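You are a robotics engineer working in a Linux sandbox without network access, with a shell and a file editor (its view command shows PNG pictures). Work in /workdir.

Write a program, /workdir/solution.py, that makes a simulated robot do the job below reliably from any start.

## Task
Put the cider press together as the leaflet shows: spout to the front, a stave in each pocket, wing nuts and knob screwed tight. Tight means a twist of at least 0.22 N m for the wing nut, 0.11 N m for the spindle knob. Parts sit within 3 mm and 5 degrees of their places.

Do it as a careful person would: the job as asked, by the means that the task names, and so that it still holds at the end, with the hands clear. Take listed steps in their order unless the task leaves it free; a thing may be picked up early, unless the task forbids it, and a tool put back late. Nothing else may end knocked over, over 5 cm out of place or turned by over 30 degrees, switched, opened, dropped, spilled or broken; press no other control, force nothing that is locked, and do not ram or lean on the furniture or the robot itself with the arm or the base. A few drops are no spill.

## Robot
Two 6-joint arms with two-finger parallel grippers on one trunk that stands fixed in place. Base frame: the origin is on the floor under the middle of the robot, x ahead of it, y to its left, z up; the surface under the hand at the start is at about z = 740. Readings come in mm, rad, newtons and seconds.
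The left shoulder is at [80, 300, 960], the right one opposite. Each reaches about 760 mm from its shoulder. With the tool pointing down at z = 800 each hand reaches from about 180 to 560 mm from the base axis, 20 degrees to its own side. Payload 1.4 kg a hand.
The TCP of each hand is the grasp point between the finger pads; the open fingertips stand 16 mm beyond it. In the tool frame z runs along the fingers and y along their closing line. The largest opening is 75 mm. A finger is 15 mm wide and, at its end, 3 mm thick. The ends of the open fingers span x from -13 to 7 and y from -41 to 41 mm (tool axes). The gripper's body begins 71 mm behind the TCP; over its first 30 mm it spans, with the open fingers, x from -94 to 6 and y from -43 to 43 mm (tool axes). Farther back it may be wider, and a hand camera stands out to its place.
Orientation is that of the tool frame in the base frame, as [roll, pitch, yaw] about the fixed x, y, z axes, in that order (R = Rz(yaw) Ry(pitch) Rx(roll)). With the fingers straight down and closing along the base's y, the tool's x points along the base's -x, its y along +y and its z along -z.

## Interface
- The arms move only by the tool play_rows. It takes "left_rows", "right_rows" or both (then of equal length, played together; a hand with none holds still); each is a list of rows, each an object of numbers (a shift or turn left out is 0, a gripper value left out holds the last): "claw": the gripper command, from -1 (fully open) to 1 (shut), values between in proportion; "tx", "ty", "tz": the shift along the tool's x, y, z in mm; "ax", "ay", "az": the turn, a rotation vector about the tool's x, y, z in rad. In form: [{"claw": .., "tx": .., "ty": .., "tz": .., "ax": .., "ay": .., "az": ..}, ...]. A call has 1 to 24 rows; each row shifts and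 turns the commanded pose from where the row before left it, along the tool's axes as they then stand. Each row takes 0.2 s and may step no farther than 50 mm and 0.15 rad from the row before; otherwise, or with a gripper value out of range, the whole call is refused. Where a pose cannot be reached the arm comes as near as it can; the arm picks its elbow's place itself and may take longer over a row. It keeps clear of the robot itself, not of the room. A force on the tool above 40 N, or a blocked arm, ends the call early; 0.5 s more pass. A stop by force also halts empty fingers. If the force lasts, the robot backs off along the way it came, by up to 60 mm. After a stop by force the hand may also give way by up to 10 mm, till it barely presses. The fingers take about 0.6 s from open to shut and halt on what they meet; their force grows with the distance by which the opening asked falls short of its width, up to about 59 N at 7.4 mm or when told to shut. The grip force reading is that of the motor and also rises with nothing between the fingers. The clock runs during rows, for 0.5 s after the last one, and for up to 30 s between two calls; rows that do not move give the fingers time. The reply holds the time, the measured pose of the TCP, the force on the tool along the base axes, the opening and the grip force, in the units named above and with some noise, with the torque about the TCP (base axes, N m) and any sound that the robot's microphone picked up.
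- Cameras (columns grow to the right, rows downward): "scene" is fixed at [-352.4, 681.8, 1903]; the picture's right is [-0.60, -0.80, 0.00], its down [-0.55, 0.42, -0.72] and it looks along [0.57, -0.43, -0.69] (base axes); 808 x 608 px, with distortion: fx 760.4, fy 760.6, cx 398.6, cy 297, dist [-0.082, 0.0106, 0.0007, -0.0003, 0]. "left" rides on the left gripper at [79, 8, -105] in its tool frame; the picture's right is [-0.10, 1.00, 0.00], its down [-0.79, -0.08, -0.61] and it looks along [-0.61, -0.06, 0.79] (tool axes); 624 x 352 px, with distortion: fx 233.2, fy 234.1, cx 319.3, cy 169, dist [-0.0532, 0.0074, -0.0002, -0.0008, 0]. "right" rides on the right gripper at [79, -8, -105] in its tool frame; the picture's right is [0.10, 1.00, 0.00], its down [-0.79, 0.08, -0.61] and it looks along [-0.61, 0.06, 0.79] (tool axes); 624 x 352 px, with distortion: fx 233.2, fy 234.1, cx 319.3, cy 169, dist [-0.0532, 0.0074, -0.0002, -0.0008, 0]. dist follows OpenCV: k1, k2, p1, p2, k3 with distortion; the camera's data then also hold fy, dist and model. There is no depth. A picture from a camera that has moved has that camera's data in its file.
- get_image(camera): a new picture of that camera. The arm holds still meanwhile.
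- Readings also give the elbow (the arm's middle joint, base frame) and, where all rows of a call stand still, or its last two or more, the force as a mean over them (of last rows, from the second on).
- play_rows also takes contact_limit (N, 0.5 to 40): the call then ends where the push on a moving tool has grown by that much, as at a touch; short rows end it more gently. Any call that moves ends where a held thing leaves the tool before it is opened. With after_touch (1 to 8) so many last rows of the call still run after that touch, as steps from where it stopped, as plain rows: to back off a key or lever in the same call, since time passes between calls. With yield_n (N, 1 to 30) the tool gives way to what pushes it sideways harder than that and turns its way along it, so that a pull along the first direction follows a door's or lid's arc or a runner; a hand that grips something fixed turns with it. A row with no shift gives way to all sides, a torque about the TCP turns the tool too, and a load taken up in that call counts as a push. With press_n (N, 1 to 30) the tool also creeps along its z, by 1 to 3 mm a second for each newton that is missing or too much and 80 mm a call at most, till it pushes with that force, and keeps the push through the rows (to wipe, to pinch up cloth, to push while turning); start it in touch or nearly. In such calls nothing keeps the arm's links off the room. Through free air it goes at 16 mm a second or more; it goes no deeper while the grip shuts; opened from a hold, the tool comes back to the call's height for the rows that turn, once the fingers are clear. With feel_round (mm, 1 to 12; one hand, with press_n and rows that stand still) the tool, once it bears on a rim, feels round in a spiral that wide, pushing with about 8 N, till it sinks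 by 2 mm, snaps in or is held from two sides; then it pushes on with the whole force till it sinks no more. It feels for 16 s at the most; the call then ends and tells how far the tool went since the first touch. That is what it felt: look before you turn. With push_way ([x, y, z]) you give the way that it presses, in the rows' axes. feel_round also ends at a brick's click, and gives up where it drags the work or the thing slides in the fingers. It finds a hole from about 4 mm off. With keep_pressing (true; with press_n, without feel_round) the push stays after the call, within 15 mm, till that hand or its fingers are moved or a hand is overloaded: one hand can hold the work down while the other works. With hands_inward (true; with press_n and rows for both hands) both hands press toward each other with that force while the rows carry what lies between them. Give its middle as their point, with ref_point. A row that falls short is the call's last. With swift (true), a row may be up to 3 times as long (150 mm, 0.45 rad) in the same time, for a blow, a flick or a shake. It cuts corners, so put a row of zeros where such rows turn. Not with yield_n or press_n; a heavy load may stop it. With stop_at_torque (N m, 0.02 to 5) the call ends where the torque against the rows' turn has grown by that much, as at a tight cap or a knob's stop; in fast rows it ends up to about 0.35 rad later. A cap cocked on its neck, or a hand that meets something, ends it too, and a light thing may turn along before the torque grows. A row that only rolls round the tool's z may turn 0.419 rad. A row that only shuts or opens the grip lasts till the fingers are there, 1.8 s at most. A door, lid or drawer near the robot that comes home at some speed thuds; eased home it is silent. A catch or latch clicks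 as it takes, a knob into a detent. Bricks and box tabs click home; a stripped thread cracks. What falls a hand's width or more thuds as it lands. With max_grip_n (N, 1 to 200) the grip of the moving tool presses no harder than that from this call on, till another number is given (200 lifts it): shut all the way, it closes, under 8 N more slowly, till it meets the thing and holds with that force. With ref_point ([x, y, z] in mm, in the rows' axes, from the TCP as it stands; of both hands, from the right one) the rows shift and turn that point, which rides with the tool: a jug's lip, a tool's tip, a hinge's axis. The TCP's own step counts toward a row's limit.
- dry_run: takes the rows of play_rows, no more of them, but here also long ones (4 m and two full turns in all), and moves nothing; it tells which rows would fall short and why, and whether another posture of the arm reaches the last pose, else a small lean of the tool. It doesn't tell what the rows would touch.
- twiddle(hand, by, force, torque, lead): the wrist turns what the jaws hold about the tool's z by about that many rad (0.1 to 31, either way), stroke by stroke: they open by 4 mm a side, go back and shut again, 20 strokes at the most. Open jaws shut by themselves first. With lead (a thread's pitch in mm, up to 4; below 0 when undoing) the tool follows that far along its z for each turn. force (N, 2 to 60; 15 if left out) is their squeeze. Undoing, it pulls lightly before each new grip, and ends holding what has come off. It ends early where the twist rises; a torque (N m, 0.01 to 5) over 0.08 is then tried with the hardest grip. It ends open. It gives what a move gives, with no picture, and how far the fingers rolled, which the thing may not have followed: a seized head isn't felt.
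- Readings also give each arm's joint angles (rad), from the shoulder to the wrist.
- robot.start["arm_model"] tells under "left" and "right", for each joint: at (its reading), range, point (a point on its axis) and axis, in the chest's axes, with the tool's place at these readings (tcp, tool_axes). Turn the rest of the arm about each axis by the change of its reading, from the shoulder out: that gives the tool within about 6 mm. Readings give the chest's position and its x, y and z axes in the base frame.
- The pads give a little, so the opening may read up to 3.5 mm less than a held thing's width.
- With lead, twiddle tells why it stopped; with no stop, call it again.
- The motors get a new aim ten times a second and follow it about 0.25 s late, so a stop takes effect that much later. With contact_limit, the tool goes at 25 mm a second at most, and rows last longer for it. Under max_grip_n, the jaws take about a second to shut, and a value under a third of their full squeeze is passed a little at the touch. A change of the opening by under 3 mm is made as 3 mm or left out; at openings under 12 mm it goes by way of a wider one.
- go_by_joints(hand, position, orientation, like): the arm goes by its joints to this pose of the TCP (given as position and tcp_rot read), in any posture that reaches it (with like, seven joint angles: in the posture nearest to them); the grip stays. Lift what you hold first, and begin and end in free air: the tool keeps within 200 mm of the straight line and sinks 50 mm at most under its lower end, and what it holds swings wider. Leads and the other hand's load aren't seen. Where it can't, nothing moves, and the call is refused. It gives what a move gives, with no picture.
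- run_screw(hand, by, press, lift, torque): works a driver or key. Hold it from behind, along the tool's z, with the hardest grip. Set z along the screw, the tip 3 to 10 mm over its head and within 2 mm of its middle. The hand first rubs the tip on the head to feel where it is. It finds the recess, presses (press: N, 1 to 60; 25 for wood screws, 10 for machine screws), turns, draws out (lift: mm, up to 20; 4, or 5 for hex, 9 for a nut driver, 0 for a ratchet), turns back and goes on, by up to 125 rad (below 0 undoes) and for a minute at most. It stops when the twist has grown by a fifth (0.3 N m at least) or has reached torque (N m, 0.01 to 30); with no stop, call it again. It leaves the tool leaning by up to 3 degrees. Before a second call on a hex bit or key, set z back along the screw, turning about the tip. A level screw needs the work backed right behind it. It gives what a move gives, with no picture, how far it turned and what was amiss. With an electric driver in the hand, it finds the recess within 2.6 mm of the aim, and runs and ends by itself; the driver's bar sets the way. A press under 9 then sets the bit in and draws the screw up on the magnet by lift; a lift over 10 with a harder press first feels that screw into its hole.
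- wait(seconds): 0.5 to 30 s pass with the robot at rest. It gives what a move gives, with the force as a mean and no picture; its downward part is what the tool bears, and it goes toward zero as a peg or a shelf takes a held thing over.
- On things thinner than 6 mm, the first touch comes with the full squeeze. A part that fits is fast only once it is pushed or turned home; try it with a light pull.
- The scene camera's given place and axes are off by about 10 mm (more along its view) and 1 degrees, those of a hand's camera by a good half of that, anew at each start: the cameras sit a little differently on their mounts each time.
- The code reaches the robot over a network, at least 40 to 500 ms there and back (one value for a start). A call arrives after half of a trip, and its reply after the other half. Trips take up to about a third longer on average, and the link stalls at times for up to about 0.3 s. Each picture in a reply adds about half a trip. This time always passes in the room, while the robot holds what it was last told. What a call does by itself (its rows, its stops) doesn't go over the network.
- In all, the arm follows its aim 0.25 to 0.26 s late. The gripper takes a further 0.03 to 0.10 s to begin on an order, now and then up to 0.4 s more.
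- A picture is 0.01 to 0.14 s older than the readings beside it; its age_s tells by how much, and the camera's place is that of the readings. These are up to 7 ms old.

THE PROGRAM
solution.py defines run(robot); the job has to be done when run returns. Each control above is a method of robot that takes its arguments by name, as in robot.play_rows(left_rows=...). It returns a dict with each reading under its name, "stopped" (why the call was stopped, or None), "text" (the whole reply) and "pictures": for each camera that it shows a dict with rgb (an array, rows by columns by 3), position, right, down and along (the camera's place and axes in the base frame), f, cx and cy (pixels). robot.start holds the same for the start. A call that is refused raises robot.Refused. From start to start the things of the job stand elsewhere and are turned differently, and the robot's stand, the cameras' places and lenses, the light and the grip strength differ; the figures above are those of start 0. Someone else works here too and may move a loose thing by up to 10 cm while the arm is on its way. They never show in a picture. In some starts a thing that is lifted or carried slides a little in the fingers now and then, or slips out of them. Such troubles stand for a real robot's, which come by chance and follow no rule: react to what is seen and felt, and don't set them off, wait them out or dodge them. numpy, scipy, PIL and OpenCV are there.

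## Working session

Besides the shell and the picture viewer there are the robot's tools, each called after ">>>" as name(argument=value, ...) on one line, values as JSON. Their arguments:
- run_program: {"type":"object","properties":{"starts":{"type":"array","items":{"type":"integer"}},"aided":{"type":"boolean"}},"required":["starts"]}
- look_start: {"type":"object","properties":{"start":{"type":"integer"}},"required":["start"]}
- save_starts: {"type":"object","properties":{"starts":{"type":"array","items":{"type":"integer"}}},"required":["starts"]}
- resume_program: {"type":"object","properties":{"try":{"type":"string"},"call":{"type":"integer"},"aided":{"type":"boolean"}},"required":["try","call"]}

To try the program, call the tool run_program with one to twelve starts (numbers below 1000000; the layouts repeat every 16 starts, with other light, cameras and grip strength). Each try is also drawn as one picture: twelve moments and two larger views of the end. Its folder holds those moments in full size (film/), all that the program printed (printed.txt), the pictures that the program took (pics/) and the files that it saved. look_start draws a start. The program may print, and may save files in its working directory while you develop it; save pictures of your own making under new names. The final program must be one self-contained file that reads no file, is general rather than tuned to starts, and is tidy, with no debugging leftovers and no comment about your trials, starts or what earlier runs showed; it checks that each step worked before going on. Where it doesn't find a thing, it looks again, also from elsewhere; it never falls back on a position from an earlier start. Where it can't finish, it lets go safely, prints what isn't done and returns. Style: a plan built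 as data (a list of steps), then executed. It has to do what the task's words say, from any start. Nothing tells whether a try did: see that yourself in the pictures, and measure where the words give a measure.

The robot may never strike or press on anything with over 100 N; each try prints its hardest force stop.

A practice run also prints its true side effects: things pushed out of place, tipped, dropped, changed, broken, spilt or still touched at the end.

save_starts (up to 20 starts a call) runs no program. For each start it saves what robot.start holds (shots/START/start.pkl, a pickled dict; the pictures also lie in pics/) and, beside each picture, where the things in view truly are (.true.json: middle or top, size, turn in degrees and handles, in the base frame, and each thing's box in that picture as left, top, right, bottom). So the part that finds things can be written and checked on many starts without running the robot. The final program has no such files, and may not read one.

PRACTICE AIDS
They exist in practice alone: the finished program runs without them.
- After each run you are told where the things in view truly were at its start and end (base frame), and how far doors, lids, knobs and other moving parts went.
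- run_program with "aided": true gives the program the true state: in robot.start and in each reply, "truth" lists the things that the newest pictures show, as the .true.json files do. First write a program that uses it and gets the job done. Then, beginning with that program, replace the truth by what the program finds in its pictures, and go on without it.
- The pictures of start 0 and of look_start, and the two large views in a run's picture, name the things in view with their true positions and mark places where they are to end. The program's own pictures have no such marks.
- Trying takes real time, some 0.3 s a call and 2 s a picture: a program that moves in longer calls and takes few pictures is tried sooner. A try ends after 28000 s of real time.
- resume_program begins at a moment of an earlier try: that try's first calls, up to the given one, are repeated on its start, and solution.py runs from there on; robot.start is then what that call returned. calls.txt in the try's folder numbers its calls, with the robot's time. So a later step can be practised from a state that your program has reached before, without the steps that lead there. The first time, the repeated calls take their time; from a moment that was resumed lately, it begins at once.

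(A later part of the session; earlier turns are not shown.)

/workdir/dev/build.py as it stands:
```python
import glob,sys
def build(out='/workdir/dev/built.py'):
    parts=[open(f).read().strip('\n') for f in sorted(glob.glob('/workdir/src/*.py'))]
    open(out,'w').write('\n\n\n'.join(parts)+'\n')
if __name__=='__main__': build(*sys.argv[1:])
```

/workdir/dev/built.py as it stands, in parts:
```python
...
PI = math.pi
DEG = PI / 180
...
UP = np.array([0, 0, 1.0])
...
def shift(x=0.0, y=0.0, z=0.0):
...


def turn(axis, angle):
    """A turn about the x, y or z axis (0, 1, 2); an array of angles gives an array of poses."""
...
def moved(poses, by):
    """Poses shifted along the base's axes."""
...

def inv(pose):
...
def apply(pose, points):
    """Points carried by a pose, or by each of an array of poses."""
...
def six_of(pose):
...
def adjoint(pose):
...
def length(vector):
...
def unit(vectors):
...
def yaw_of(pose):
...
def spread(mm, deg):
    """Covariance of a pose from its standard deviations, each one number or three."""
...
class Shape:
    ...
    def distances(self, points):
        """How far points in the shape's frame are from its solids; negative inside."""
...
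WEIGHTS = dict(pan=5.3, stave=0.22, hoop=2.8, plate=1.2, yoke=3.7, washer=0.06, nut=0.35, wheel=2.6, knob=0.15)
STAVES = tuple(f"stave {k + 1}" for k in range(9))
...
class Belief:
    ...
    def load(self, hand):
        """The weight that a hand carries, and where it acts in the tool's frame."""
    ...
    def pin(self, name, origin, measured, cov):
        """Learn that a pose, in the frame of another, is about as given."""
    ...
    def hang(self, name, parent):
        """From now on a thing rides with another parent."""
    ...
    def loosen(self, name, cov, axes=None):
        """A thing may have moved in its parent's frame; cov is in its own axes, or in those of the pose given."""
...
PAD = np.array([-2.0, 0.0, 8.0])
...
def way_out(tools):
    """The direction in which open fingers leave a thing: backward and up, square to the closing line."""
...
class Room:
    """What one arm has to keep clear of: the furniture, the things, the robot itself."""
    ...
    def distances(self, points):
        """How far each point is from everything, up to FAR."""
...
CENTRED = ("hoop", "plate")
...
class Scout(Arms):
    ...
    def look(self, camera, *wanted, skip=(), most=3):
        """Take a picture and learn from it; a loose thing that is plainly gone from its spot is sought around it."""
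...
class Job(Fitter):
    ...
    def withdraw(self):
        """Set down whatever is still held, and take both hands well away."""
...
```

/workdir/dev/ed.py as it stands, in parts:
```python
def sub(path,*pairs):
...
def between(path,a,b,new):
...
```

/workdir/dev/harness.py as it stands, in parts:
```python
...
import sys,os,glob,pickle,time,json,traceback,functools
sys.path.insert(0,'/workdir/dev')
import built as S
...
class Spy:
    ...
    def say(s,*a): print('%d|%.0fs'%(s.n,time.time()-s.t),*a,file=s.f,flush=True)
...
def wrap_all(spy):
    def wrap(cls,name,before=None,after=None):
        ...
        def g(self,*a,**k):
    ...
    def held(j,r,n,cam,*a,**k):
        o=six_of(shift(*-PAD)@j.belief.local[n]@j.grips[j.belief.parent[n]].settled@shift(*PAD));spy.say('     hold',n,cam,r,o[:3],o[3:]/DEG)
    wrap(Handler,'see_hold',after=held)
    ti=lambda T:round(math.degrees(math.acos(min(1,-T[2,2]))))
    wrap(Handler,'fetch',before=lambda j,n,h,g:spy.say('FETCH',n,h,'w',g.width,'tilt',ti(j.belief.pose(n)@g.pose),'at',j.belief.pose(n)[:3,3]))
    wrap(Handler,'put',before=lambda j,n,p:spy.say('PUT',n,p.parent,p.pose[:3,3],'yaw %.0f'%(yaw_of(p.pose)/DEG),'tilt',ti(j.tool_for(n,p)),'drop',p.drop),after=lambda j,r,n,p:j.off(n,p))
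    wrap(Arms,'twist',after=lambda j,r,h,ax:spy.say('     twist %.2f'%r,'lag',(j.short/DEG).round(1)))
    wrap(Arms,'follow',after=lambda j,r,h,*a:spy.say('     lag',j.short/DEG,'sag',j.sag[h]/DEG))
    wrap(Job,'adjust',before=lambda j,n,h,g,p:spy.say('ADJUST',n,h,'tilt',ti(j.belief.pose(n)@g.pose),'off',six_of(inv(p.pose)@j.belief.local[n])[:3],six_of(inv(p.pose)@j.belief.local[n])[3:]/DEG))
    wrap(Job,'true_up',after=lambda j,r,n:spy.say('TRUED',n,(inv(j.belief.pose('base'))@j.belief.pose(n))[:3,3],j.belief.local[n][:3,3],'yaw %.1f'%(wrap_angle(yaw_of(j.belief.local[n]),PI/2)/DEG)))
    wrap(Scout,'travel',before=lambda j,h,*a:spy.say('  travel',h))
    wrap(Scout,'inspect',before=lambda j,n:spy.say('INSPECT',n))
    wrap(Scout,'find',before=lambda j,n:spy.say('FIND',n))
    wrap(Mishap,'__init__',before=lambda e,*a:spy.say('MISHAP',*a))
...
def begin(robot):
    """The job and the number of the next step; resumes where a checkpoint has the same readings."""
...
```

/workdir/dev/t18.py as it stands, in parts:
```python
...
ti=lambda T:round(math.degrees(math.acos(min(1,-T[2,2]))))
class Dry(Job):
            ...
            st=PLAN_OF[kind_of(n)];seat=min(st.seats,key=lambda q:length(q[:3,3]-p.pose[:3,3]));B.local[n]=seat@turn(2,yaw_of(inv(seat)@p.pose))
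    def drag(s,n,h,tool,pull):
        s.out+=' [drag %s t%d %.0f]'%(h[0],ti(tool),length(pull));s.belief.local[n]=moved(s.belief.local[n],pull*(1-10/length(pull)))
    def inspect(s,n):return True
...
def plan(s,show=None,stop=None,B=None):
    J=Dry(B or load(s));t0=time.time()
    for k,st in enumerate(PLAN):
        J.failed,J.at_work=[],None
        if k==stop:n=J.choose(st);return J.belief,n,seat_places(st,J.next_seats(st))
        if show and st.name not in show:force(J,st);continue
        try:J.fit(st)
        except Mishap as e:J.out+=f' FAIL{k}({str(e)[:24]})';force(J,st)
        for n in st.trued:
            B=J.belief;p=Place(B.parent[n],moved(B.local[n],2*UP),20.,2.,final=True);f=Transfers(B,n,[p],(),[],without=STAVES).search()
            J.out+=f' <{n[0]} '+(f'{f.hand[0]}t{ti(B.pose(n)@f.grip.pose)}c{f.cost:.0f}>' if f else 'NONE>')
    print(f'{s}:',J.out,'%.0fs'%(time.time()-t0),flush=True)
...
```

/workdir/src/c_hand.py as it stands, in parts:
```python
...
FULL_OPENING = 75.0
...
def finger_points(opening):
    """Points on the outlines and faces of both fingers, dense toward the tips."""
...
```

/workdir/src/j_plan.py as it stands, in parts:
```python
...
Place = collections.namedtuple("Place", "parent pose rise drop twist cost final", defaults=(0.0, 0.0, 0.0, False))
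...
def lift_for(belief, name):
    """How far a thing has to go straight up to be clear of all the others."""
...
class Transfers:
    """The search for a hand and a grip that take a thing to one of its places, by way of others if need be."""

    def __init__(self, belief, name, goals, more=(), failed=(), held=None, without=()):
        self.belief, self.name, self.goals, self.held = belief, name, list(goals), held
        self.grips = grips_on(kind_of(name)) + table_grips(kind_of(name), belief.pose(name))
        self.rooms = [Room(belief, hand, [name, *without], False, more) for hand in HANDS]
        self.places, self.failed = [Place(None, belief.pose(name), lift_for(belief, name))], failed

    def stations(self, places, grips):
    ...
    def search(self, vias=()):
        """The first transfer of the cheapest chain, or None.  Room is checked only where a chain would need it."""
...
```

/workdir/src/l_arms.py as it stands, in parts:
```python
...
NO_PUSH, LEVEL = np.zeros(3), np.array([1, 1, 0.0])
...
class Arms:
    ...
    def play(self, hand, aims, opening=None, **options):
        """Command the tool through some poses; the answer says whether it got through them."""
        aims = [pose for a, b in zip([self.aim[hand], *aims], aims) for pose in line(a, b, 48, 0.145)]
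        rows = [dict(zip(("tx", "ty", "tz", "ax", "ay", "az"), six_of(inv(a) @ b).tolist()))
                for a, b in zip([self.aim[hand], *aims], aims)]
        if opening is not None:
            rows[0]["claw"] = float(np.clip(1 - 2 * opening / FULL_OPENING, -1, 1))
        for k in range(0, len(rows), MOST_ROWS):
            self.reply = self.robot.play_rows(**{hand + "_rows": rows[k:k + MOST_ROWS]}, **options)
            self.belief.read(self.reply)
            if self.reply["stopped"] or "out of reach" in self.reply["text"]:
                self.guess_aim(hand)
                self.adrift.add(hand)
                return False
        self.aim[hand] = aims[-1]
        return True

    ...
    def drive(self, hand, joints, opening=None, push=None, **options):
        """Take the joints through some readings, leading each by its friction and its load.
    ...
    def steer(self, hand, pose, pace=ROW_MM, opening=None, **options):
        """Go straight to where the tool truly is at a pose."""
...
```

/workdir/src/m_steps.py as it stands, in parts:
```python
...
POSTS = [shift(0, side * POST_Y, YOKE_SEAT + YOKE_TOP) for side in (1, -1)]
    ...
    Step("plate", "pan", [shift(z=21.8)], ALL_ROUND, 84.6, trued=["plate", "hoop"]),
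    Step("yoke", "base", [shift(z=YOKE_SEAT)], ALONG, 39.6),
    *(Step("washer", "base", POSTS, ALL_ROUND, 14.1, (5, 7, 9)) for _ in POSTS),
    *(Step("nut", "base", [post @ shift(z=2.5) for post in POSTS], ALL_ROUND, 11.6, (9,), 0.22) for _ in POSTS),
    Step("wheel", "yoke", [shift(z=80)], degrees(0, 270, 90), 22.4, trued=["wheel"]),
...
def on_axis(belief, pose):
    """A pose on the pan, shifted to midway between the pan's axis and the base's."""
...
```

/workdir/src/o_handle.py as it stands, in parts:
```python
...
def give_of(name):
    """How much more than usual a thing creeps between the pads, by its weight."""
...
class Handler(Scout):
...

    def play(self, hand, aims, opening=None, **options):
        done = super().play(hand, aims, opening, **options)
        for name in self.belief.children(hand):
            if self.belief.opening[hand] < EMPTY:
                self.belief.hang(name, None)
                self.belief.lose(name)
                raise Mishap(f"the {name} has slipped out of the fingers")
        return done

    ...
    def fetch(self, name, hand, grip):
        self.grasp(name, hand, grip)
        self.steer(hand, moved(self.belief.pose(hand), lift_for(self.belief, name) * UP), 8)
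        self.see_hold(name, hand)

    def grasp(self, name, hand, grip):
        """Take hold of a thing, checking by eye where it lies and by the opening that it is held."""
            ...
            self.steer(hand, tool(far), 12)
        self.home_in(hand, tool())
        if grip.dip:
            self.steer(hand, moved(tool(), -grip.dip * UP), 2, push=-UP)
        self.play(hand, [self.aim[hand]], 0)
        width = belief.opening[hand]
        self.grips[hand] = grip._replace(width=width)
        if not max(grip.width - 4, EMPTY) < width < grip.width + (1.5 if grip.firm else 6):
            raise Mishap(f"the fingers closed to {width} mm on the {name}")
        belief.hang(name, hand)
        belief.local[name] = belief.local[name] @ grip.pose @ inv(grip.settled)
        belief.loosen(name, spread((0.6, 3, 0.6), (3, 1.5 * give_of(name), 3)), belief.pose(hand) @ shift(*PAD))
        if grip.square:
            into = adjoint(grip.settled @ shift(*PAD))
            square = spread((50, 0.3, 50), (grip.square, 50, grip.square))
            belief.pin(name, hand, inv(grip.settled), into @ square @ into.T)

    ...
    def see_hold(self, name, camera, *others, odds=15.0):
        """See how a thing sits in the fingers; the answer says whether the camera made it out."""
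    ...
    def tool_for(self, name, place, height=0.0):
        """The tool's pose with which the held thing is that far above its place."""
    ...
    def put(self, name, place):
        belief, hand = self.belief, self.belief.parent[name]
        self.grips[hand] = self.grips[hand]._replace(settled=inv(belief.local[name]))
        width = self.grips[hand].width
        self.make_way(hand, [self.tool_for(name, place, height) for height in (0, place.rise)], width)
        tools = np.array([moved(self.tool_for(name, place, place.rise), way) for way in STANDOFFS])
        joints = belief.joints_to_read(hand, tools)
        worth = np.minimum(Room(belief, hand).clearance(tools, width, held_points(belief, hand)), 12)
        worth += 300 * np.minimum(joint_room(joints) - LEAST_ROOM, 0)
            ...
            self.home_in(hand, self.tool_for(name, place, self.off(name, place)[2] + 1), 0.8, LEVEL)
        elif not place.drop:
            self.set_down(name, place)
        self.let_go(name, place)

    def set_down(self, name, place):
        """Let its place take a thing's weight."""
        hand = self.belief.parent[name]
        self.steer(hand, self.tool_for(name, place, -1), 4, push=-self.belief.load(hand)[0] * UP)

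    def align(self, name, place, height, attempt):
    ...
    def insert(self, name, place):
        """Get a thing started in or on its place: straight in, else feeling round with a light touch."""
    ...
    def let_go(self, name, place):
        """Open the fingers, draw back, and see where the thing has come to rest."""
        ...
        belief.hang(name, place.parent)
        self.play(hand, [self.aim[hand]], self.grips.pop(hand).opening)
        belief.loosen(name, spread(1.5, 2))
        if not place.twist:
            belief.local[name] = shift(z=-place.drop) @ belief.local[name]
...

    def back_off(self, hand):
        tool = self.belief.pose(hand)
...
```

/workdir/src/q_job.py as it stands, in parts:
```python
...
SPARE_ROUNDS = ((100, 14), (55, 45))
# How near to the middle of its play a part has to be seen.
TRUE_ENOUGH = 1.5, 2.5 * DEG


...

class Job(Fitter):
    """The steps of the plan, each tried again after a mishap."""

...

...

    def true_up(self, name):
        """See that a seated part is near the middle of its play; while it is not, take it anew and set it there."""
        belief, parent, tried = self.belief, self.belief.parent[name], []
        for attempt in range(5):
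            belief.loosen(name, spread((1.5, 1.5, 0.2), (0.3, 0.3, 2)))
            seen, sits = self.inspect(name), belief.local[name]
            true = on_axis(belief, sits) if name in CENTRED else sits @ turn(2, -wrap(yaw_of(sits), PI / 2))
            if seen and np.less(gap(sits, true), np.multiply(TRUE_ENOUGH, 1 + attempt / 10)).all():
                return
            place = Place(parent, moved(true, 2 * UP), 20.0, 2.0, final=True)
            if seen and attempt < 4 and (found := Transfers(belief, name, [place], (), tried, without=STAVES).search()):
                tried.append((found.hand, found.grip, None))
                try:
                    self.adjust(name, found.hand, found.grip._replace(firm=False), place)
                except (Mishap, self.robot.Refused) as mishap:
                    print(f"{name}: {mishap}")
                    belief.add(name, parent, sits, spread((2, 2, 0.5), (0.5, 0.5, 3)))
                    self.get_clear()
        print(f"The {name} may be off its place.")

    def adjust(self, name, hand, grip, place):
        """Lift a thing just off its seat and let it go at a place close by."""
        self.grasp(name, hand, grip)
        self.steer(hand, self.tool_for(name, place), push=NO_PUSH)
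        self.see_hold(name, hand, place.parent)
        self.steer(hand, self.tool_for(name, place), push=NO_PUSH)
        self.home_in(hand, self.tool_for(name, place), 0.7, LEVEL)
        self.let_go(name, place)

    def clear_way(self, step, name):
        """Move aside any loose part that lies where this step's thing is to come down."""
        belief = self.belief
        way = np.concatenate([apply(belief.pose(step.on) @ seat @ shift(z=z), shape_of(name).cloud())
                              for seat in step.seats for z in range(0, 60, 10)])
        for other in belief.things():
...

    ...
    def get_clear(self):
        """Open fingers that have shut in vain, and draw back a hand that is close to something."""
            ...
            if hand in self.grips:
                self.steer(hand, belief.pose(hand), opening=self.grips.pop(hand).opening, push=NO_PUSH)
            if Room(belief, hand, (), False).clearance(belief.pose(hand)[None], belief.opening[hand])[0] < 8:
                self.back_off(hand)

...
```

```bash
cd /workdir; cat runs/049_start117/log.txt | grep -vE "(ok|NO) sup|lag" | sed -E 's/\|[0-9]+s//; s/ +/ /g; s/T\[[^]]*\]//' | cut -c1-130 | head -150
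```

```text
488 INSPECT plate
489 play 11 l [571. 308. 908.5] F[-2.7 -0.4 0.7]  w74.9
490 ADJUST plate left tilt 45 off [-1.6 0.1 -2. ] [0. 0. 0.]
491 play 24 r [ 291.2 -350.4 1087.4] F[-0.6 0.2 -0.7]  w74.9
491 travel left
492 play 15 l [573.5 118.7 920.8] F[-1.6 1.9 -0.2]  w44.2
494 play 4 l [583.7 111.1 896.6] F[-0.7 1.1 0.4]  w44.2
496 play 3 l [591.1 106.2 878.6] F[-0.8 0. -0.2]  w44.2
497 play 1 l [591.6 105.7 878.9] F[-1.4 0.7 0.2]  w29.1
498 play 1 l [592.1 104.1 881.1] F[ 6.4 -1.5 -1. ]  w29.1
499 hold plate left True [ 1.1 0.1 -0.8] [ 0.1 3.4 -0. ]
500 play 4 l [590.1 105.8 880.8] F[ 1.7 -0.6 0.2]  w29.1
501 play 1 l [590.7 107.3 880.6] F[ 1. -0.9 1.4]  w29.1
502 play 1 l [590.9 107.7 880.4] F[-2.5 0.6 0.4]  w29.1
503 play 1 l [590.8 107.4 880.6] F[-1.9 1.1 0.2]  w29.1
504 play 1 l [590.9 106.6 880.6] F[-4.2 1.4 0. ]  w29.1
505 play 1 l [598.6 104.2 888.8] F[-5.4 1. -0.8]  w43.2
506 play 5 l [580. 112.2 932.3] F[ 1. -0.4 -0.1]  w43.2
507 INSPECT plate
508 play 23 l [502.8 162.7 920. ] F[-0.5 0.2 0.7]  w74.9
509 ADJUST plate left tilt 45 off [ 0.4 3.8 -2. ] [0. 0. 0.]
509 travel left
510 play 24 l [571.4 109.5 920.7] F[ 2.4 -1.1 1.2]  w44.2
511 play 1 l [571.4 109.5 920.7] F[ 1.6 -1.5 -0.4]  w44.2
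513 play 4 l [581.9 108. 896.3] F[0.3 0.6 1.2]  w44.2
515 play 3 l [591.7 104.9 878.5] F[-7.2 2.5 -1.1]  w44.2
516 play 1 l [593.4 104.9 879.4] F[-0.8 0.3 -0.8]  w29.1
517 play 1 l [594.6 107. 880.7] F[ 2.3 -0.2 -1.8]  w29.1
518 hold plate left True [1.9 0. 0.1] [ 0.3 4. -0.8]
519 play 4 l [590.7 106.8 881.5] F[ 1.4 -0.2 -1.4]  w29.1
520 play 2 l [590.6 106.1 881.4] F[0.8 0.5 0.4]  w29.1
521 play 1 l [591.4 107.1 881.5] F[ 3. -1. -1.7]  w29.1
522 play 2 l [591.5 107.2 881.1] F[-2.2 0.7 -0.9]  w29.1
523 play 2 l [592. 107.6 881.3] F[-3.4 0.4 -0.3]  w29.1
524 play 2 l [592.4 107.6 881.4] F[-4.8 0.2 -1.6]  w29.1
525 play 2 l [592.3 107.6 881.2] F[-2.1 0.3 0.3]  w29.1
526 play 2 l [592.3 107.7 881.2] F[-2.3 0.2 -0.8]  w29.1
527 play 1 l [599.6 105.8 887.6] F[ 0.2 -0.9 0.6]  w44.2
528 play 5 l [581. 110.4 934.1] F[2.4 0.5 0.2]  w44.2
529 INSPECT plate
530 play 24 l [504.4 165.3 919. ] F[ 6.9 -3. 2.2]  w74.9
531 play 2 l [504.2 165. 918.7] F[-0.5 0.9 -1.6]  w74.9
532 ADJUST plate left tilt 45 off [-1.6 1.7 -2. ] [0. 0. 0.]
532 travel left
533 play 24 l [564.5 112.6 918.1] F[-0.1 -0.1 -1.5]  w44.2
534 play 5 l [571.5 106. 920.8] F[ 1.2 -0.5 -0.2]  w44.2
536 play 4 l [581.5 104.4 896.6] F[-0.9 0.6 -0.4]  w44.2
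538 play 3 l [592.6 105.4 878.3] F[-1.8 0.4 -0.5]  w44.2
539 play 1 l [593.1 105. 876.6] F[ 1.6 0.9 -0.9]  w44.2
540 play 2 l [593.3 105.8 876.7] F[-1.5 0.6 0. ]  w44.2
541 play 1 l [592.9 106.2 877.2] F[ 0.1 -0.6 0.6]  w29.1
542 play 1 l [592.6 106.6 878.3] F[ 5.7 -3. -1. ]  w29.1
543 hold plate left True [-0.5 -0.3 0.2] [-0.7 3.3 0.8]
544 play 4 l [590.9 106.4 879. ] F[ 1.8 -0.8 -0.8]  w29.1
545 play 1 l [595. 104.5 884.3] F[ 2. -0.9 -1.1]  w43.2
546 play 5 l [575.9 105.2 928.1] F[ 1.3 -1. -0.1]  w43.2
547 INSPECT plate
548 play 24 l [506.4 164.5 918.2] F[-0.7 -0.5 0.5]  w74.9
549 play 5 l [500.2 163.9 917.9] F[ 1.2 -0.2 -0.3]  w74.9
550 TRUED plate [ 1. 0.3 47.7] [ 1.5 -0.4 21.9] yaw 32.5
550 INSPECT hoop
551 play 24 l [535.9 112.8 938.3] F[ 5.7 -4.4 0.1]  w74.9
552 play 12 l [548.6 88.5 912.4] F[-0.7 1.3 0.7]  w74.9
553 ADJUST hoop left tilt 35 off [-5.7 3.9 -2.1] [0. 0. 0.]
553 travel left
554 play 21 l [527.4 94.8 925.1] F[-2.1 0.2 -0.8]  w22.7
556 play 5 l [538. 86.6 896.3] F[-0.5 0.2 0.6]  w22.7
558 play 4 l [542.1 78.9 875.2] F[-0.5 1.5 -0.2]  w22.7
559 play 1 l [542.5 77.5 876.2] F[-1.7 0.8 0.1]  w14.4
560 play 4 l [545.1 78.9 881.7] F[-3.4 0.8 -3.6]  w14.1
561 hold hoop left True [ 2.5 -0.6 0.1] [ 0.7 0.6 -2.6]
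562 play 2 l [544. 77.6 879.4] F[-5.5 2.1 -0.2]  w14.1
563 play 1 l [543.5 77.7 879.8] F[2.9 0.2 0.6]  w14.1
564 play 1 l [542.9 77.1 881.3] F[ 5.8 -0.7 0.1]  w14.1
565 play 1 l [547.9 75.5 886.2] F[ 0.4 0.6 -1.2]  w23.0
566 play 5 l [539.2 87.9 933.8] F[-2.6 0.6 -2. ]  w23.0
567 INSPECT hoop
568 play 21 l [552.4 83.6 910.6] F[ 5.7 -4.3 0.1]  w74.6
569 ADJUST hoop left tilt 34 off [-6.7 1.9 -2.1] [0. 0. 0.]
569 travel left
570 play 17 l [532.2 74.2 922.9] F[-1.5 0.7 -0.5]  w22.4
572 play 4 l [542.5 73.6 898.2] F[-0.8 0.5 -0.3]  w22.4
574 play 3 l [547.2 69.8 876.8] F[-0.8 -0.6 1.3]  w22.4
575 play 1 l [548.1 69.2 876.9] F[ 7.2 -1.8 0. ]  w22.4
576 play 2 l [547.8 69.8 876.3] F[ 0.6 -0.2 0.4]  w22.4
577 play 2 l [547. 70.6 874.2] F[ 2.5 -0.1 0.3]  w22.4
578 play 1 l [546.8 70.2 874.2] F[0.7 0.1 0.8]  w22.4
579 play 1 l [547.3 70.8 874.4] F[-0.7 0.8 -0.1]  w14.1
580 play 4 l [548.2 68.7 875.4] F[-1.7 1.8 -2.1]  w14.1
581 hold hoop left True [-0.6 -0.4 0. ] [-1.1 -0.7 -1.3]
582 play 3 l [548.4 68.2 875.8] F[-2.6 2. -1.8]  w14.1
583 play 3 l [548.6 68. 875.9] F[-2.6 3.6 -1.8]  w14.1
584 play 3 l [548.8 67.9 876.1] F[-3. 2.9 -1.8]  w14.1
585 play 3 l [548.9 67.8 876.2] F[-3.5 3.9 -3.3]  w14.1
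586 play 3 l [548.9 67.6 876.1] F[-4.4 3.3 -1.8]  w14.1
587 play 3 l [549.3 67.7 876.1] F[-2.1 3. -2.2]  w14.1
588 play 1 l [561.9 60.3 887.9] F[-0.6 0.6 -0.4]  w23.0
589 play 5 l [550.4 70.3 931.8] F[ 1.7 -1.4 -2.4]  w23.0
590 INSPECT hoop
591 play 17 l [551.7 85.4 910.9] F[ 1. -1.5 0.6]  w74.6
592 ADJUST hoop left tilt 34 off [-5. 2.4 -2.1] [0. 0. 0.]
592 travel left
593 play 14 l [543.5 63.9 923. ] F[-1.2 -0.8 -0.5]  w22.4
595 play 4 l [559.3 59.5 896.1] F[-2.1 1. 0. ]  w22.4
597 play 3 l [564. 54. 870.4] F[-1.3 1.3 -0.1]  w22.4
598 play 1 l [567.2 53.3 875.7] F[ 4.1 -3.1 0.3]  w22.4
599 play 2 l [563.5 53.2 869.6] F[ 0.9 -0.6 -0.1]  w22.4
600 play 1 l [565. 53.1 873.5] F[-2.5 0.6 -2.2]  w22.4
601 play 1 l [565.3 53.4 873.7] F[ 2.5 -0.7 0.5]  w14.1
602 play 4 l [565.5 55.1 874.9] F[ 2.4 -1.3 -3.3]  w14.1
603 hold hoop left True [ 0.3 -0.3 -0.2] [-1.3 -0. -2.8]
604 play 3 l [565.9 55.9 877.6] F[-1.6 0.8 -3.8]  w14.1
605 play 1 l [565.8 56.4 877.8] F[ 2.3 -1.1 -1.4]  w14.1
606 play 1 l [565.1 55.8 877.9] F[ 9.8 -4.8 -2.4]  w14.1
607 play 2 l [564.7 55.8 877.4] F[ 2.9 -1.3 -2.8]  w14.1
608 play 2 l [564.6 55.5 877.4] F[ 2.9 -0.7 -2.9]  w14.1
609 play 2 l [563.9 55.2 877.3] F[-4.6 2.8 -4.9]  w14.1
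610 play 1 l [565.8 54.7 881. ] F[ 0.9 -1.3 -1.3]  w23.0
611 play 5 l [553.6 61.2 927.6] F[ 5.7 -2.3 0.3]  w23.0
612 INSPECT hoop
613 play 14 l [505.9 117.5 917.8] F[ 1.7 -0.1 0.7]  w74.9
614 ADJUST hoop left tilt 35 off [ 2.1 0.9 -2. ] [0. 0. 0.]
614 travel left
615 play 24 l [549.1 148.9 919.6] F[ 0.3 -0.2 0.9]  w22.7
616 play 2 l [549.1 148.9 919.6] F[ 0.4 -0.5 0.4]  w22.7
618 play 4 l [557. 148.9 893.3] F[-0.4 -1.3 0.9]  w22.7
620 play 4 l [562.9 155.2 871.8] F[-0.1 -0.2 0.3]  w22.7
621 play 1 l [563. 155.3 871.7] F[ 0. -1. 0.5]  w14.7
622 play 2 l [562.4 153.3 873.1] F[-0.5 0.7 -3.8]  w14.7
623 hold hoop left True [-0.4 0.6 0.5] [1. 0.1 1.9]
624 play 3 l [562.3 152.4 875. ] F[-1.8 0.7 -3.5]  w14.7
625 play 1 l [566.5 150. 880. ] F[ 0.6 0. -0.9]  w22.7
626 play 6 l [552.8 143.2 924.9] F[-0.7 0.3 -1.8]  w22.7
627 INSPECT hoop
628 play 24 l [505.6 116.2 918.2] F[ 0.7 -0.1 -0.4]  w74.9
629 play 2 l [505.6 116.2 918.2] F[ 0. -0.8 0.4]  w74.9
630 TRUED hoop [ 1.4 0.8 112.4] [ 1.6 -0.1 86.5] yaw 14.1
631 play 21 l [ 293.8 348.6 1091.2] F[ 0.2 -1. 0.2]  w74.9
```

```bash
cd /workdir; grep -n "def finger_points" -A12 src/c_hand.py; cat > /tmp/e3.py <<'E'
import sys;sys.path.insert(0,'/workdir/dev')
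from ed import *
sub('src/l_arms.py','def play(self, hand, aims, opening=None, **options):','def play(self, hand, aims, opening=None, claw_row=0, **options):',
'rows[0]["claw"]','rows[claw_row]["claw"]')
open('/workdir/src/l_arms.py','a').write('''
    def slide(self, hand, pose, point, weight):
        """Drag a thing over its support till its point, in the tool's frame, is where it is with the tool at a pose.

        The push against its friction grows while the moves fall short, and shrinks when they go too far.
        """
        force, amiss = 0.0, None
        for _ in range(12):
            before, amiss = amiss, (apply(pose, point) - apply(self.belief.pose(hand), point)) * LEVEL
            if before is not None:
                if length(amiss) < 0.7:
                    return
                force = np.clip(force + 0.15 * weight * np.clip(amiss @ before / (before @ before), -1, 1), 0, 1.5 * weight)
            self.steer(hand, pose, push=force * unit(amiss))
''')
sub('src/o_handle.py','''        self.grasp(name, hand, grip)
        self.steer(hand, moved(self.belief.pose(hand), lift_for(self.belief, name) * UP), 8)
        self.see_hold(name, hand)

''','''        """Take a thing, lift it clear, and see how it sits in the fingers."""
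        self.grasp(name, hand, grip)
        belief, grip, rise = self.belief, self.grips[hand], lift_for(self.belief, name)
        belief.hang(name, hand)
        belief.local[name] = belief.local[name] @ grip.pose @ inv(grip.settled)
        belief.loosen(name, spread((0.6, 3, 0.6), (3, 1.5 * give_of(name), 3)), belief.pose(hand) @ shift(*PAD))
        if grip.square:
            into = adjoint(grip.settled @ shift(*PAD))
            square = spread((50, 0.3, 50), (grip.square, 50, grip.square))
            belief.pin(name, hand, inv(grip.settled), into @ square @ into.T)
        self.steer(hand, moved(belief.pose(hand), rise * UP), 8)
        self.see_hold(name, hand)

''')
between('src/o_handle.py','''mm on the {name}")
        belief.hang(name, hand)''','''    def drag(''','''mm on the {name}")

''')
sub('src/o_handle.py','''        elif not place.drop:
            self.set_down(name, place)
        self.let_go(name, place)

    def set_down(self, name, place):
        """Let its place take a thing's weight."""
        hand = self.belief.parent[name]
        self.steer(hand, self.tool_for(name, place, -1), 4, push=-self.belief.load(hand)[0] * UP)
''','''        if not place.drop:
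            self.steer(hand, self.tool_for(name, place, -1), 4, push=-belief.load(hand)[0] * UP)
        self.let_go(name, place)
''','''        self.play(hand, [self.aim[hand]], self.grips.pop(hand).opening)
        belief.loosen(name, spread(1.5, 2))
''','''        self.release(hand)
        belief.loosen(name, spread(1.5, 2))
''','''    def back_off(''','''    def release(self, hand):
        """Take the load out of the arm's aim and, just as that takes effect, open the fingers to where they have most room."""
        belief, tool, room = self.belief, self.belief.pose(hand), Room(self.belief, hand)
        tools = np.array([moved(tool, far * way_out(tool)) for far in (0, 10, 25)])
        opening = max(np.minimum(self.grips.pop(hand).opening + np.arange(0, 17, 4), FULL_OPENING),
                      key=lambda wide: room.distances(apply(tools, finger_points(wide))).min() + wide / 100)
        self.drive(hand, np.array([belief.joints[hand]] * 2), opening, NO_PUSH, claw_row=1)

    def back_off(''')
between('src/q_job.py','    def true_up(','    def clear_way(','''    def true_up(self, name):
        """See that a seated part is near the middle of its play; while it is not, take hold of it and slide it there."""
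        belief, tried = self.belief, []
        for attempt in range(5):
            try:
                belief.loosen(name, JOGGED)
                for _ in range(2):
                    if self.inspect(name) and strays(belief, name) < 1 + attempt / 20:
                        return
                place = Place(belief.parent[name], middle_of_play(belief, name), 0.0, final=True)
                found = Transfers(belief, name, [place], failed=tried, without=STAVES, lift=0.0).search()
                if found is None or attempt == 4:
                    break
                tried.append((found.hand, found.grip, None))
                self.adjust(name, found.hand, found.grip._replace(firm=False))
            except (Mishap, self.robot.Refused) as mishap:
                print(f"{name}: {mishap}")
                self.get_clear()
        print(f"The {name} may be off its place.")

    def adjust(self, name, hand, grip):
        belief = self.belief
        self.grasp(name, hand, grip)
        for _ in range(2):
            belief.loosen(name, JOGGED)
            self.look(hand, name)
            hold = inv(belief.pose(hand)) @ belief.pose(name)
            belief.local[name] = middle_of_play(belief, name)
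            self.slide(hand, belief.pose(name) @ inv(hold), hold[:3, 3], WEIGHTS[name])
        self.steer(hand, belief.pose(hand), push=NO_PUSH)
        self.release(hand)
        self.back_off(hand)

''')
sub('src/q_job.py','''# How near to the middle of its play a part has to be seen.
TRUE_ENOUGH = 1.5, 2.5 * DEG
''','''# How a seated part may have moved within its play.
JOGGED = spread((1.5, 1.5, 0.2), (0.3, 0.3, 2))
''','''class Job(''','''def middle_of_play(belief, name):
    """Where a seated part had best be: on the press's axis, and the wheel square on its spindle."""
    pose = belief.local[name]
    return on_axis(belief, pose) if name in CENTRED else pose @ turn(2, -wrap(yaw_of(pose), PI / 2))


def strays(belief, name):
    """How far a seated part is from that, as a share of what is safe."""
    pose = belief.local[name]
    if name in CENTRED:
        return max(length(pose[:2, 3]), length((belief.local["pan"] @ pose)[:2, 3])) / 2.1
    return abs(wrap(yaw_of(pose), PI / 2)) / (2.8 * DEG)


class Job(''','''                self.steer(hand, belief.pose(hand), opening=self.grips.pop(hand).opening, push=NO_PUSH)
''','''                self.release(hand)
''')
sub('src/j_plan.py','held=None, without=()):','held=None, without=(), lift=None):',
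'''        self.places, self.failed = [Place(None, belief.pose(name), lift_for(belief, name))], failed
''','''        self.places = [Place(None, belief.pose(name), lift_for(belief, name) if lift is None else lift)]
''','''self.belief, self.name, self.goals, self.held = belief, name, list(goals), held''','''self.belief, self.name, self.goals, self.held, self.failed = belief, name, list(goals), held, failed''')
sub('dev/harness.py',"""before=lambda j,n,h,g,p:spy.say('ADJUST',n,h,'tilt',ti(j.belief.pose(n)@g.pose),'off',six_of(inv(p.pose)@j.belief.local[n])[:3],six_of(inv(p.pose)@j.belief.local[n])[3:]/DEG))""",
"""before=lambda j,n,h,g:spy.say('ADJUST',n,h,'tilt',ti(j.belief.pose(n)@g.pose),'at',j.belief.local[n][:3,3],'strays %.2f'%strays(j.belief,n)))
    wrap(Arms,'slide',before=lambda j,h,p,pt,w:spy.say('  slide',apply(p,pt)-apply(j.belief.pose(h),pt)),after=lambda j,r,h,p,pt,w:spy.say('  slid',apply(p,pt)-apply(j.belief.pose(h),pt)))""")
sub('dev/t18.py',"for n in st.trued:","for n in list(st.trued)+['hoop','plate']*(st.name in('knob','yoke')):","p=Place(B.parent[n],moved(B.local[n],2*UP),20.,2.,final=True);f=Transfers(B,n,[p],(),[],without=STAVES).search()","p=Place(B.parent[n],B.local[n],0.,final=True);f=Transfers(B,n,[p],(),[],without=STAVES,lift=0.).search()")
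E
python /tmp/e3.py && python dev/build.py; ulimit -v 2500000; export OMP_NUM_THREADS=1; ONLY="hoop plate yoke knob" timeout 560 python dev/t18.py 0 5 7 2>&1 | tail
```

```text
77:def finger_points(opening):
78-    """Points on the outlines and faces of both fingers, dense toward the tips."""
79-    zs, backs, thicks = np.transpose(FINGER)
80-    points = []
81-    for z in (16, 14.5, 13, 10, 7, 3, -2, -7, -13, -20, -28, -36, -44, -53, -62, -70):
82-        back, thick = np.interp(z, zs, backs), np.interp(z, zs, thicks)
83-        front = np.interp(z, (13, 16), (6.3, 4))
84-        for x in np.linspace(back, front, math.ceil((front - back) / (4 if z > 0 else 10)) + 1):
85-            points += [(x, sign * (opening / 2 + y), z) for sign in (-1, 1) for y in (0, thick)]
86-    return np.array(points)
0:  ho:lw14t15c5 <h lt20c1> pl:lw30t25c1 <p lt20c1> <h lt20c1> yo:lw22t53c26/60> yo:lw34t30c1 <h rt55c5> <p lt80c9> kn:rw26t40c4~l140 <h NONE> <p NONE> 56s
5:  ho:lw14t45c10 <h lt30c1> pl:lw30t80c11 <p lt35c1> <h lt30c1> yo:lw7t76c33/80> yo:lw10t60c5 <h lt55c5> <p lt80c9> kn:rw26t45c21> kn:lw26t55c4~l125 <h NONE> <p NONE> 38s
7:  ho:lw14t15c5 <h lt20c1> pl:lw30t15c1 <p lt15c1> <h lt20c1> yo:lw10t44c5 <h lt55c5> <p rt80c9> kn:rw26t45c7~l150 <h NONE> <p NONE> 58s
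```

```bash
cd /workdir; python - <<'E'
import sys;sys.path.insert(0,'/workdir/dev')
from ed import *
sub('src/l_arms.py','''                force = np.clip(force + 0.15 * weight * np.clip(amiss @ before / (before @ before), -1, 1), 0, 1.5 * weight)
''','''                left = np.clip(amiss @ before / (before @ before + 0.1), -1, 1)
                force = np.clip(force + 0.15 * weight * left, 0, 1.5 * weight)
''')
sub('src/m_steps.py','ALONG, 39.6),','ALONG, 39.6, trued=["hoop"]),','11.6, (9,), 0.22) for _ in POSTS),','11.6, (9,), 0.22, ["hoop"])\n      for _ in POSTS),')
E
python dev/build.py; cat > solution.py <<'E'
import sys;sys.path.insert(0,'/workdir/dev')
from harness import *
def run(robot):
    job,spy,k=begin(robot)
    job.true_up('plate');job.true_up('hoop')
    B=job.belief;n='plate'
    # exercise the plate's adjustment too
    f=Transfers(B,n,[Place('pan',middle_of_play(B,n),0.,final=True)],without=STAVES,lift=0.).search()
    job.adjust(n,f.hand,f.grip._replace(firm=False))
    job.true_up('plate');job.true_up('hoop');job.withdraw()
E
```

```text
(no output)
```

>>> resume_program(try="045_start117", call=488)

```text
start 117: the program ran to its end; ended at 1470 s after 81 calls; force stops 0; side effects: none; picture: runs/050_start117/film.png
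truly, at the start (base frame, mm): juice pan middle [506.0, -291.0, 752.0], turned -73.0 degrees; oak stave middle [440.0, 420.0, 796.0], turned -82.0 degrees; oak stave middle [445.0, 386.0, 796.0], turned -82.0 degrees; oak stave middle [450.0, 352.0, 796.0], turned -82.0 degrees; oak stave middle [455.0, 319.0, 796.0], turned -82.0 degrees; oak stave middle [460.0, 285.0, 796.0], turned -82.0 degrees; oak stave middle [507.0, 412.0, 796.0], turned -82.0 degrees; oak stave middle [512.0, 379.0, 796.0], turned -82.0 degrees; oak stave middle [517.0, 345.0, 796.0], turned -82.0 degrees; oak stave middle [522.0, 312.0, 796.0], turned -82.0 degrees; basket hoop middle [747.0, 327.0, 750.0], turned -85.0 degrees; pressing plate middle [801.0, 493.0, 790.0], turned -81.0 degrees; press yoke middle [754.0, 185.0, 792.0], turned 176.0 degrees; post washer middle [452.0, 77.0, 755.0], turned -81.0 degrees; post washer middle [460.0, 26.0, 755.0], turned -81.0 degrees; hand wheel middle [732.0, -147.0, 746.0], turned -62.0 degrees
truly, at the end (base frame, mm): juice pan middle [583.0, 101.0, 778.0], turned -89.0 degrees; oak stave middle [604.0, 156.0, 820.0], turned -99.0 degrees; oak stave middle [639.0, 66.0, 820.0], turned 141.0 degrees; oak stave middle [651.0, 101.0, 820.0], turned 1.0 degrees; oak stave middle [638.0, 137.0, 820.0], turned 41.0 degrees; oak stave middle [606.0, 46.0, 820.0], turned -79.0 degrees; oak stave middle [542.0, 120.0, 820.0], turned 160.0 degrees; oak stave middle [566.0, 149.0, 820.0], turned -59.0 degrees; oak stave middle [568.0, 52.0, 820.0], turned -118.0 degrees; oak stave middle [543.0, 81.0, 820.0], turned -158.0 degrees; basket hoop middle [596.0, 101.0, 862.0], turned -73.0 degrees; pressing plate middle [595.0, 100.0, 838.0],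 turned 131.0 degrees; press yoke middle [675.0, 549.0, 791.0], turned -150.0 degrees; post washer middle [452.0, 77.0, 755.0], turned -81.0 degrees; post washer middle [460.0, 26.0, 755.0], turned -81.0 degrees; hand wheel middle [732.0, -147.0, 746.0], turned -62.0 degrees
resumed /workdir/runs/045_start117/c0488.pkl step 12 off 0.3
```

```bash
cd /workdir; cat runs/050_start117/log.txt | grep -vE "(ok|NO) sup|lag" | sed -E 's/\|[0-9]+s//; s/ +/ /g; s/T\[[^]]*\]//' | cut -c1-130 | head -150
```

```text
488 INSPECT plate
489 play 11 l [570.6 309. 907.6] F[-0.6 0.3 0.6]  w74.9
490 INSPECT plate
491 play 17 l [565.1 204.1 910.6] F[-1.7 0.7 0.2]  w74.9
492 ADJUST plate left tilt 37 at [ 4.3 -2. 21. ] strays 2.28
493 play 24 r [ 290.7 -350.1 1087.9] F[-1.2 1. -2.2]  w74.9
493 travel left
494 play 9 l [575.5 101.1 923.9] F[-1.9 0.8 -0.8]  w44.2
496 play 4 l [585.6 100.6 900. ] F[-1.9 0.2 -0.2]  w44.2
498 play 3 l [592.6 106.4 877.3] F[-2.2 1.4 0.5]  w44.2
499 play 2 l [595.6 104.7 880.6] F[-2.6 0.9 0.3]  w44.2
500 play 2 l [595. 104. 880.1] F[ 0.4 -0.8 0.2]  w44.2
501 play 2 l [593.4 104.2 877.1] F[ 2.7 -0.2 0.4]  w44.2
502 play 1 l [592.8 103.6 877.2] F[ 2. -0.4 0.9]  w44.2
503 play 1 l [594.2 102.6 882.2] F[-4.6 3.4 0. ]  w44.2
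504 play 2 l [593.4 103.6 879.1] F[ 1.8 -0.7 0. ]  w44.2
505 play 1 l [592.8 104.1 879.9] F[ 2.1 -1.2 0.6]  w29.1
506 slide [-0.9 0.4 0. ]
507 play 1 l [592.9 104.6 880.3] F[ 4.1 -1.7 0.2]  w29.1
508 play 1 l [592.7 105.1 880.1] F[ 2.7 -1.6 1.1]  w29.1
508 slid [-0.5 0.1 -0.2]
509 slide [-0.5 0.1 0. ]
510 play 1 l [592.9 105.7 880.1] F[ 1.9 -1.1 0.3]  w29.1
511 play 1 l [592.7 105.2 880. ] F[ 2.1 -0.9 1. ]  w29.1
512 play 1 l [592. 104.2 879.8] F[-0.2 0.1 0.4]  w29.1
512 slid [-0.2 -0.3 0.2]
513 play 1 l [591.8 104.1 880.6] F[ 6.3 -2.5 0.5]  w29.1
514 play 2 l [592.2 105. 880.3] F[-0.3 0.5 -0.7]  w60.2
515 play 5 l [578.9 106.7 929.6] F[-1.2 0. -1.1]  w60.2
515 INSPECT plate
516 play 24 l [502. 162.7 917.3] F[-9.6 3.6 -2.9]  w74.9
517 play 3 l [502.7 163.6 919. ] F[-0.8 0.5 -0.2]  w74.9
518 TRUED plate [-1. -0.4 48.1] [-0.6 -1.1 22.3] yaw 28.0
518 INSPECT hoop
519 play 24 l [503.5 164.5 906.7] F[ 2.4 -2. 1.4]  w74.9
520 play 13 l [524.9 148.5 913.4] F[ 0.8 -1.8 -0.1]  w74.9
521 INSPECT hoop
522 play 24 l [499.2 132.9 903.3] F[ 2.2 -0.9 1.1]  w74.9
523 play 9 l [505. 120.4 916.3] F[-1.5 0.3 -0.1]  w74.9
524 ADJUST hoop left tilt 30 at [ 0.6 2.7 86.1] strays 1.70
524 travel left
525 play 11 l [539.5 81.7 924.4] F[-1.6 1.5 -0.2]  w22.7
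527 play 4 l [544.1 73.6 896.6] F[ 0.2 -0.2 -0.4]  w22.7
529 play 3 l [546.5 69.4 878.4] F[ 0.9 -0.3 0.6]  w22.7
530 play 1 l [546.6 70.5 876.8] F[-1.8 1.4 0.6]  w22.7
531 play 1 l [548.2 69.2 877. ] F[ 1.6 -1.6 1.9]  w13.8
532 slide [ 2.5 -2.6 -0. ]
533 play 2 l [548.3 68.2 876.9] F[-6.7 3.2 -0.4]  w13.4
534 play 2 l [548.6 68.2 877. ] F[-0.9 1.4 1.2]  w13.4
535 play 2 l [548.4 67.4 876.8] F[-6.2 4. -0.3]  w13.4
536 play 2 l [549.6 68.3 877.3] F[1.2 0.4 2.7]  w13.4
536 slid [ 0.5 -0.2 -0.6]
537 slide [ 0.9 -1.2 -0. ]
538 play 1 l [548.9 67.4 877.4] F[ 3.5 -1.5 0. ]  w13.4
539 play 2 l [548.9 67.2 877.2] F[-3. 0.6 -0.4]  w13.4
540 play 2 l [548.9 67. 877.2] F[-2.6 2. 0.8]  w13.4
541 play 1 l [549.2 67. 877.3] F[-6.4 2.9 0.6]  w13.4
541 slid [ 0.6 -0.3 -0. ]
542 play 1 l [548.8 67.6 877.7] F[ 8.7 -2.9 1.9]  w13.4
543 play 2 l [548.3 68.4 876.3] F[-0.4 0.3 -1.1]  w38.4
544 play 5 l [539.6 77.4 921.5] F[ 0.4 0.2 -0.5]  w38.4
544 INSPECT hoop
545 play 18 l [551.8 85.6 911.4] F[ 0.9 -0.9 -0.3]  w74.9
546 INSPECT hoop
547 play 24 l [483.3 91.3 928.4] F[-0.8 -0.1 0.8]  w74.9
548 play 3 l [498.8 117.4 919.8] F[-0.7 -0.2 -0.2]  w74.9
549 TRUED hoop [ 0.2 2.1 112. ] [ 0.4 1.3 86.2] yaw 23.5
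549 ADJUST plate left tilt 36 at [ 0.2 -1.6 21.5] strays 0.79
549 travel left
550 play 17 l [576.3 111.7 926. ] F[-1.9 0.8 -0.4]  w44.2
552 play 4 l [582.6 107.3 900.4] F[-0.3 0.2 0.7]  w44.2
554 play 3 l [590. 105.4 880.2] F[ 4.6 -1.3 -0.2]  w44.2
555 play 1 l [590.8 105.7 880.2] F[-1. 0.5 -0.1]  w29.1
556 slide [ 0.4 0.4 -0. ]
557 play 1 l [591.4 106.5 880.2] F[-3.6 0.9 -0.6]  w29.1
557 slid [0.3 0.1 0. ]
558 slide [ 0. 0.4 -0. ]
559 play 1 l [591.5 106.9 880.4] F[ 1.1 -0.9 0.3]  w29.1
559 slid [ 0. 0.3 -0.2]
560 play 1 l [591.5 106.9 880.3] F[0.5 0. 0. ]  w29.1
561 play 2 l [591.2 106.7 880.3] F[-2.1 0.6 -0.4]  w60.2
562 play 5 l [577.6 111.1 927. ] F[ 0.5 0. -0.5]  w60.2
562 INSPECT plate
563 play 24 l [504.3 164.1 920.6] F[-2.5 0.5 -0.1]  w74.9
564 TRUED plate [-0.3 0.1 48.7] [-0. -0.7 22.8] yaw 29.9
564 INSPECT hoop
565 play 24 l [536.6 110.8 937.9] F[ 6.6 -4.3 0.4]  w74.9
566 play 12 l [548.9 84.7 910.4] F[ 0.1 -0.2 0.8]  w74.9
567 TRUED hoop [ -1.3 0.2 112. ] [-1.1 -0.7 86.1] yaw 21.3
568 play 21 l [ 293.7 352.3 1091. ] F[ 1.5 -0.3 0.4]  w74.9
569 play 3 l [ 293.1 350.7 1087.2] F[0.3 0.2 0.2]  w74.9
```

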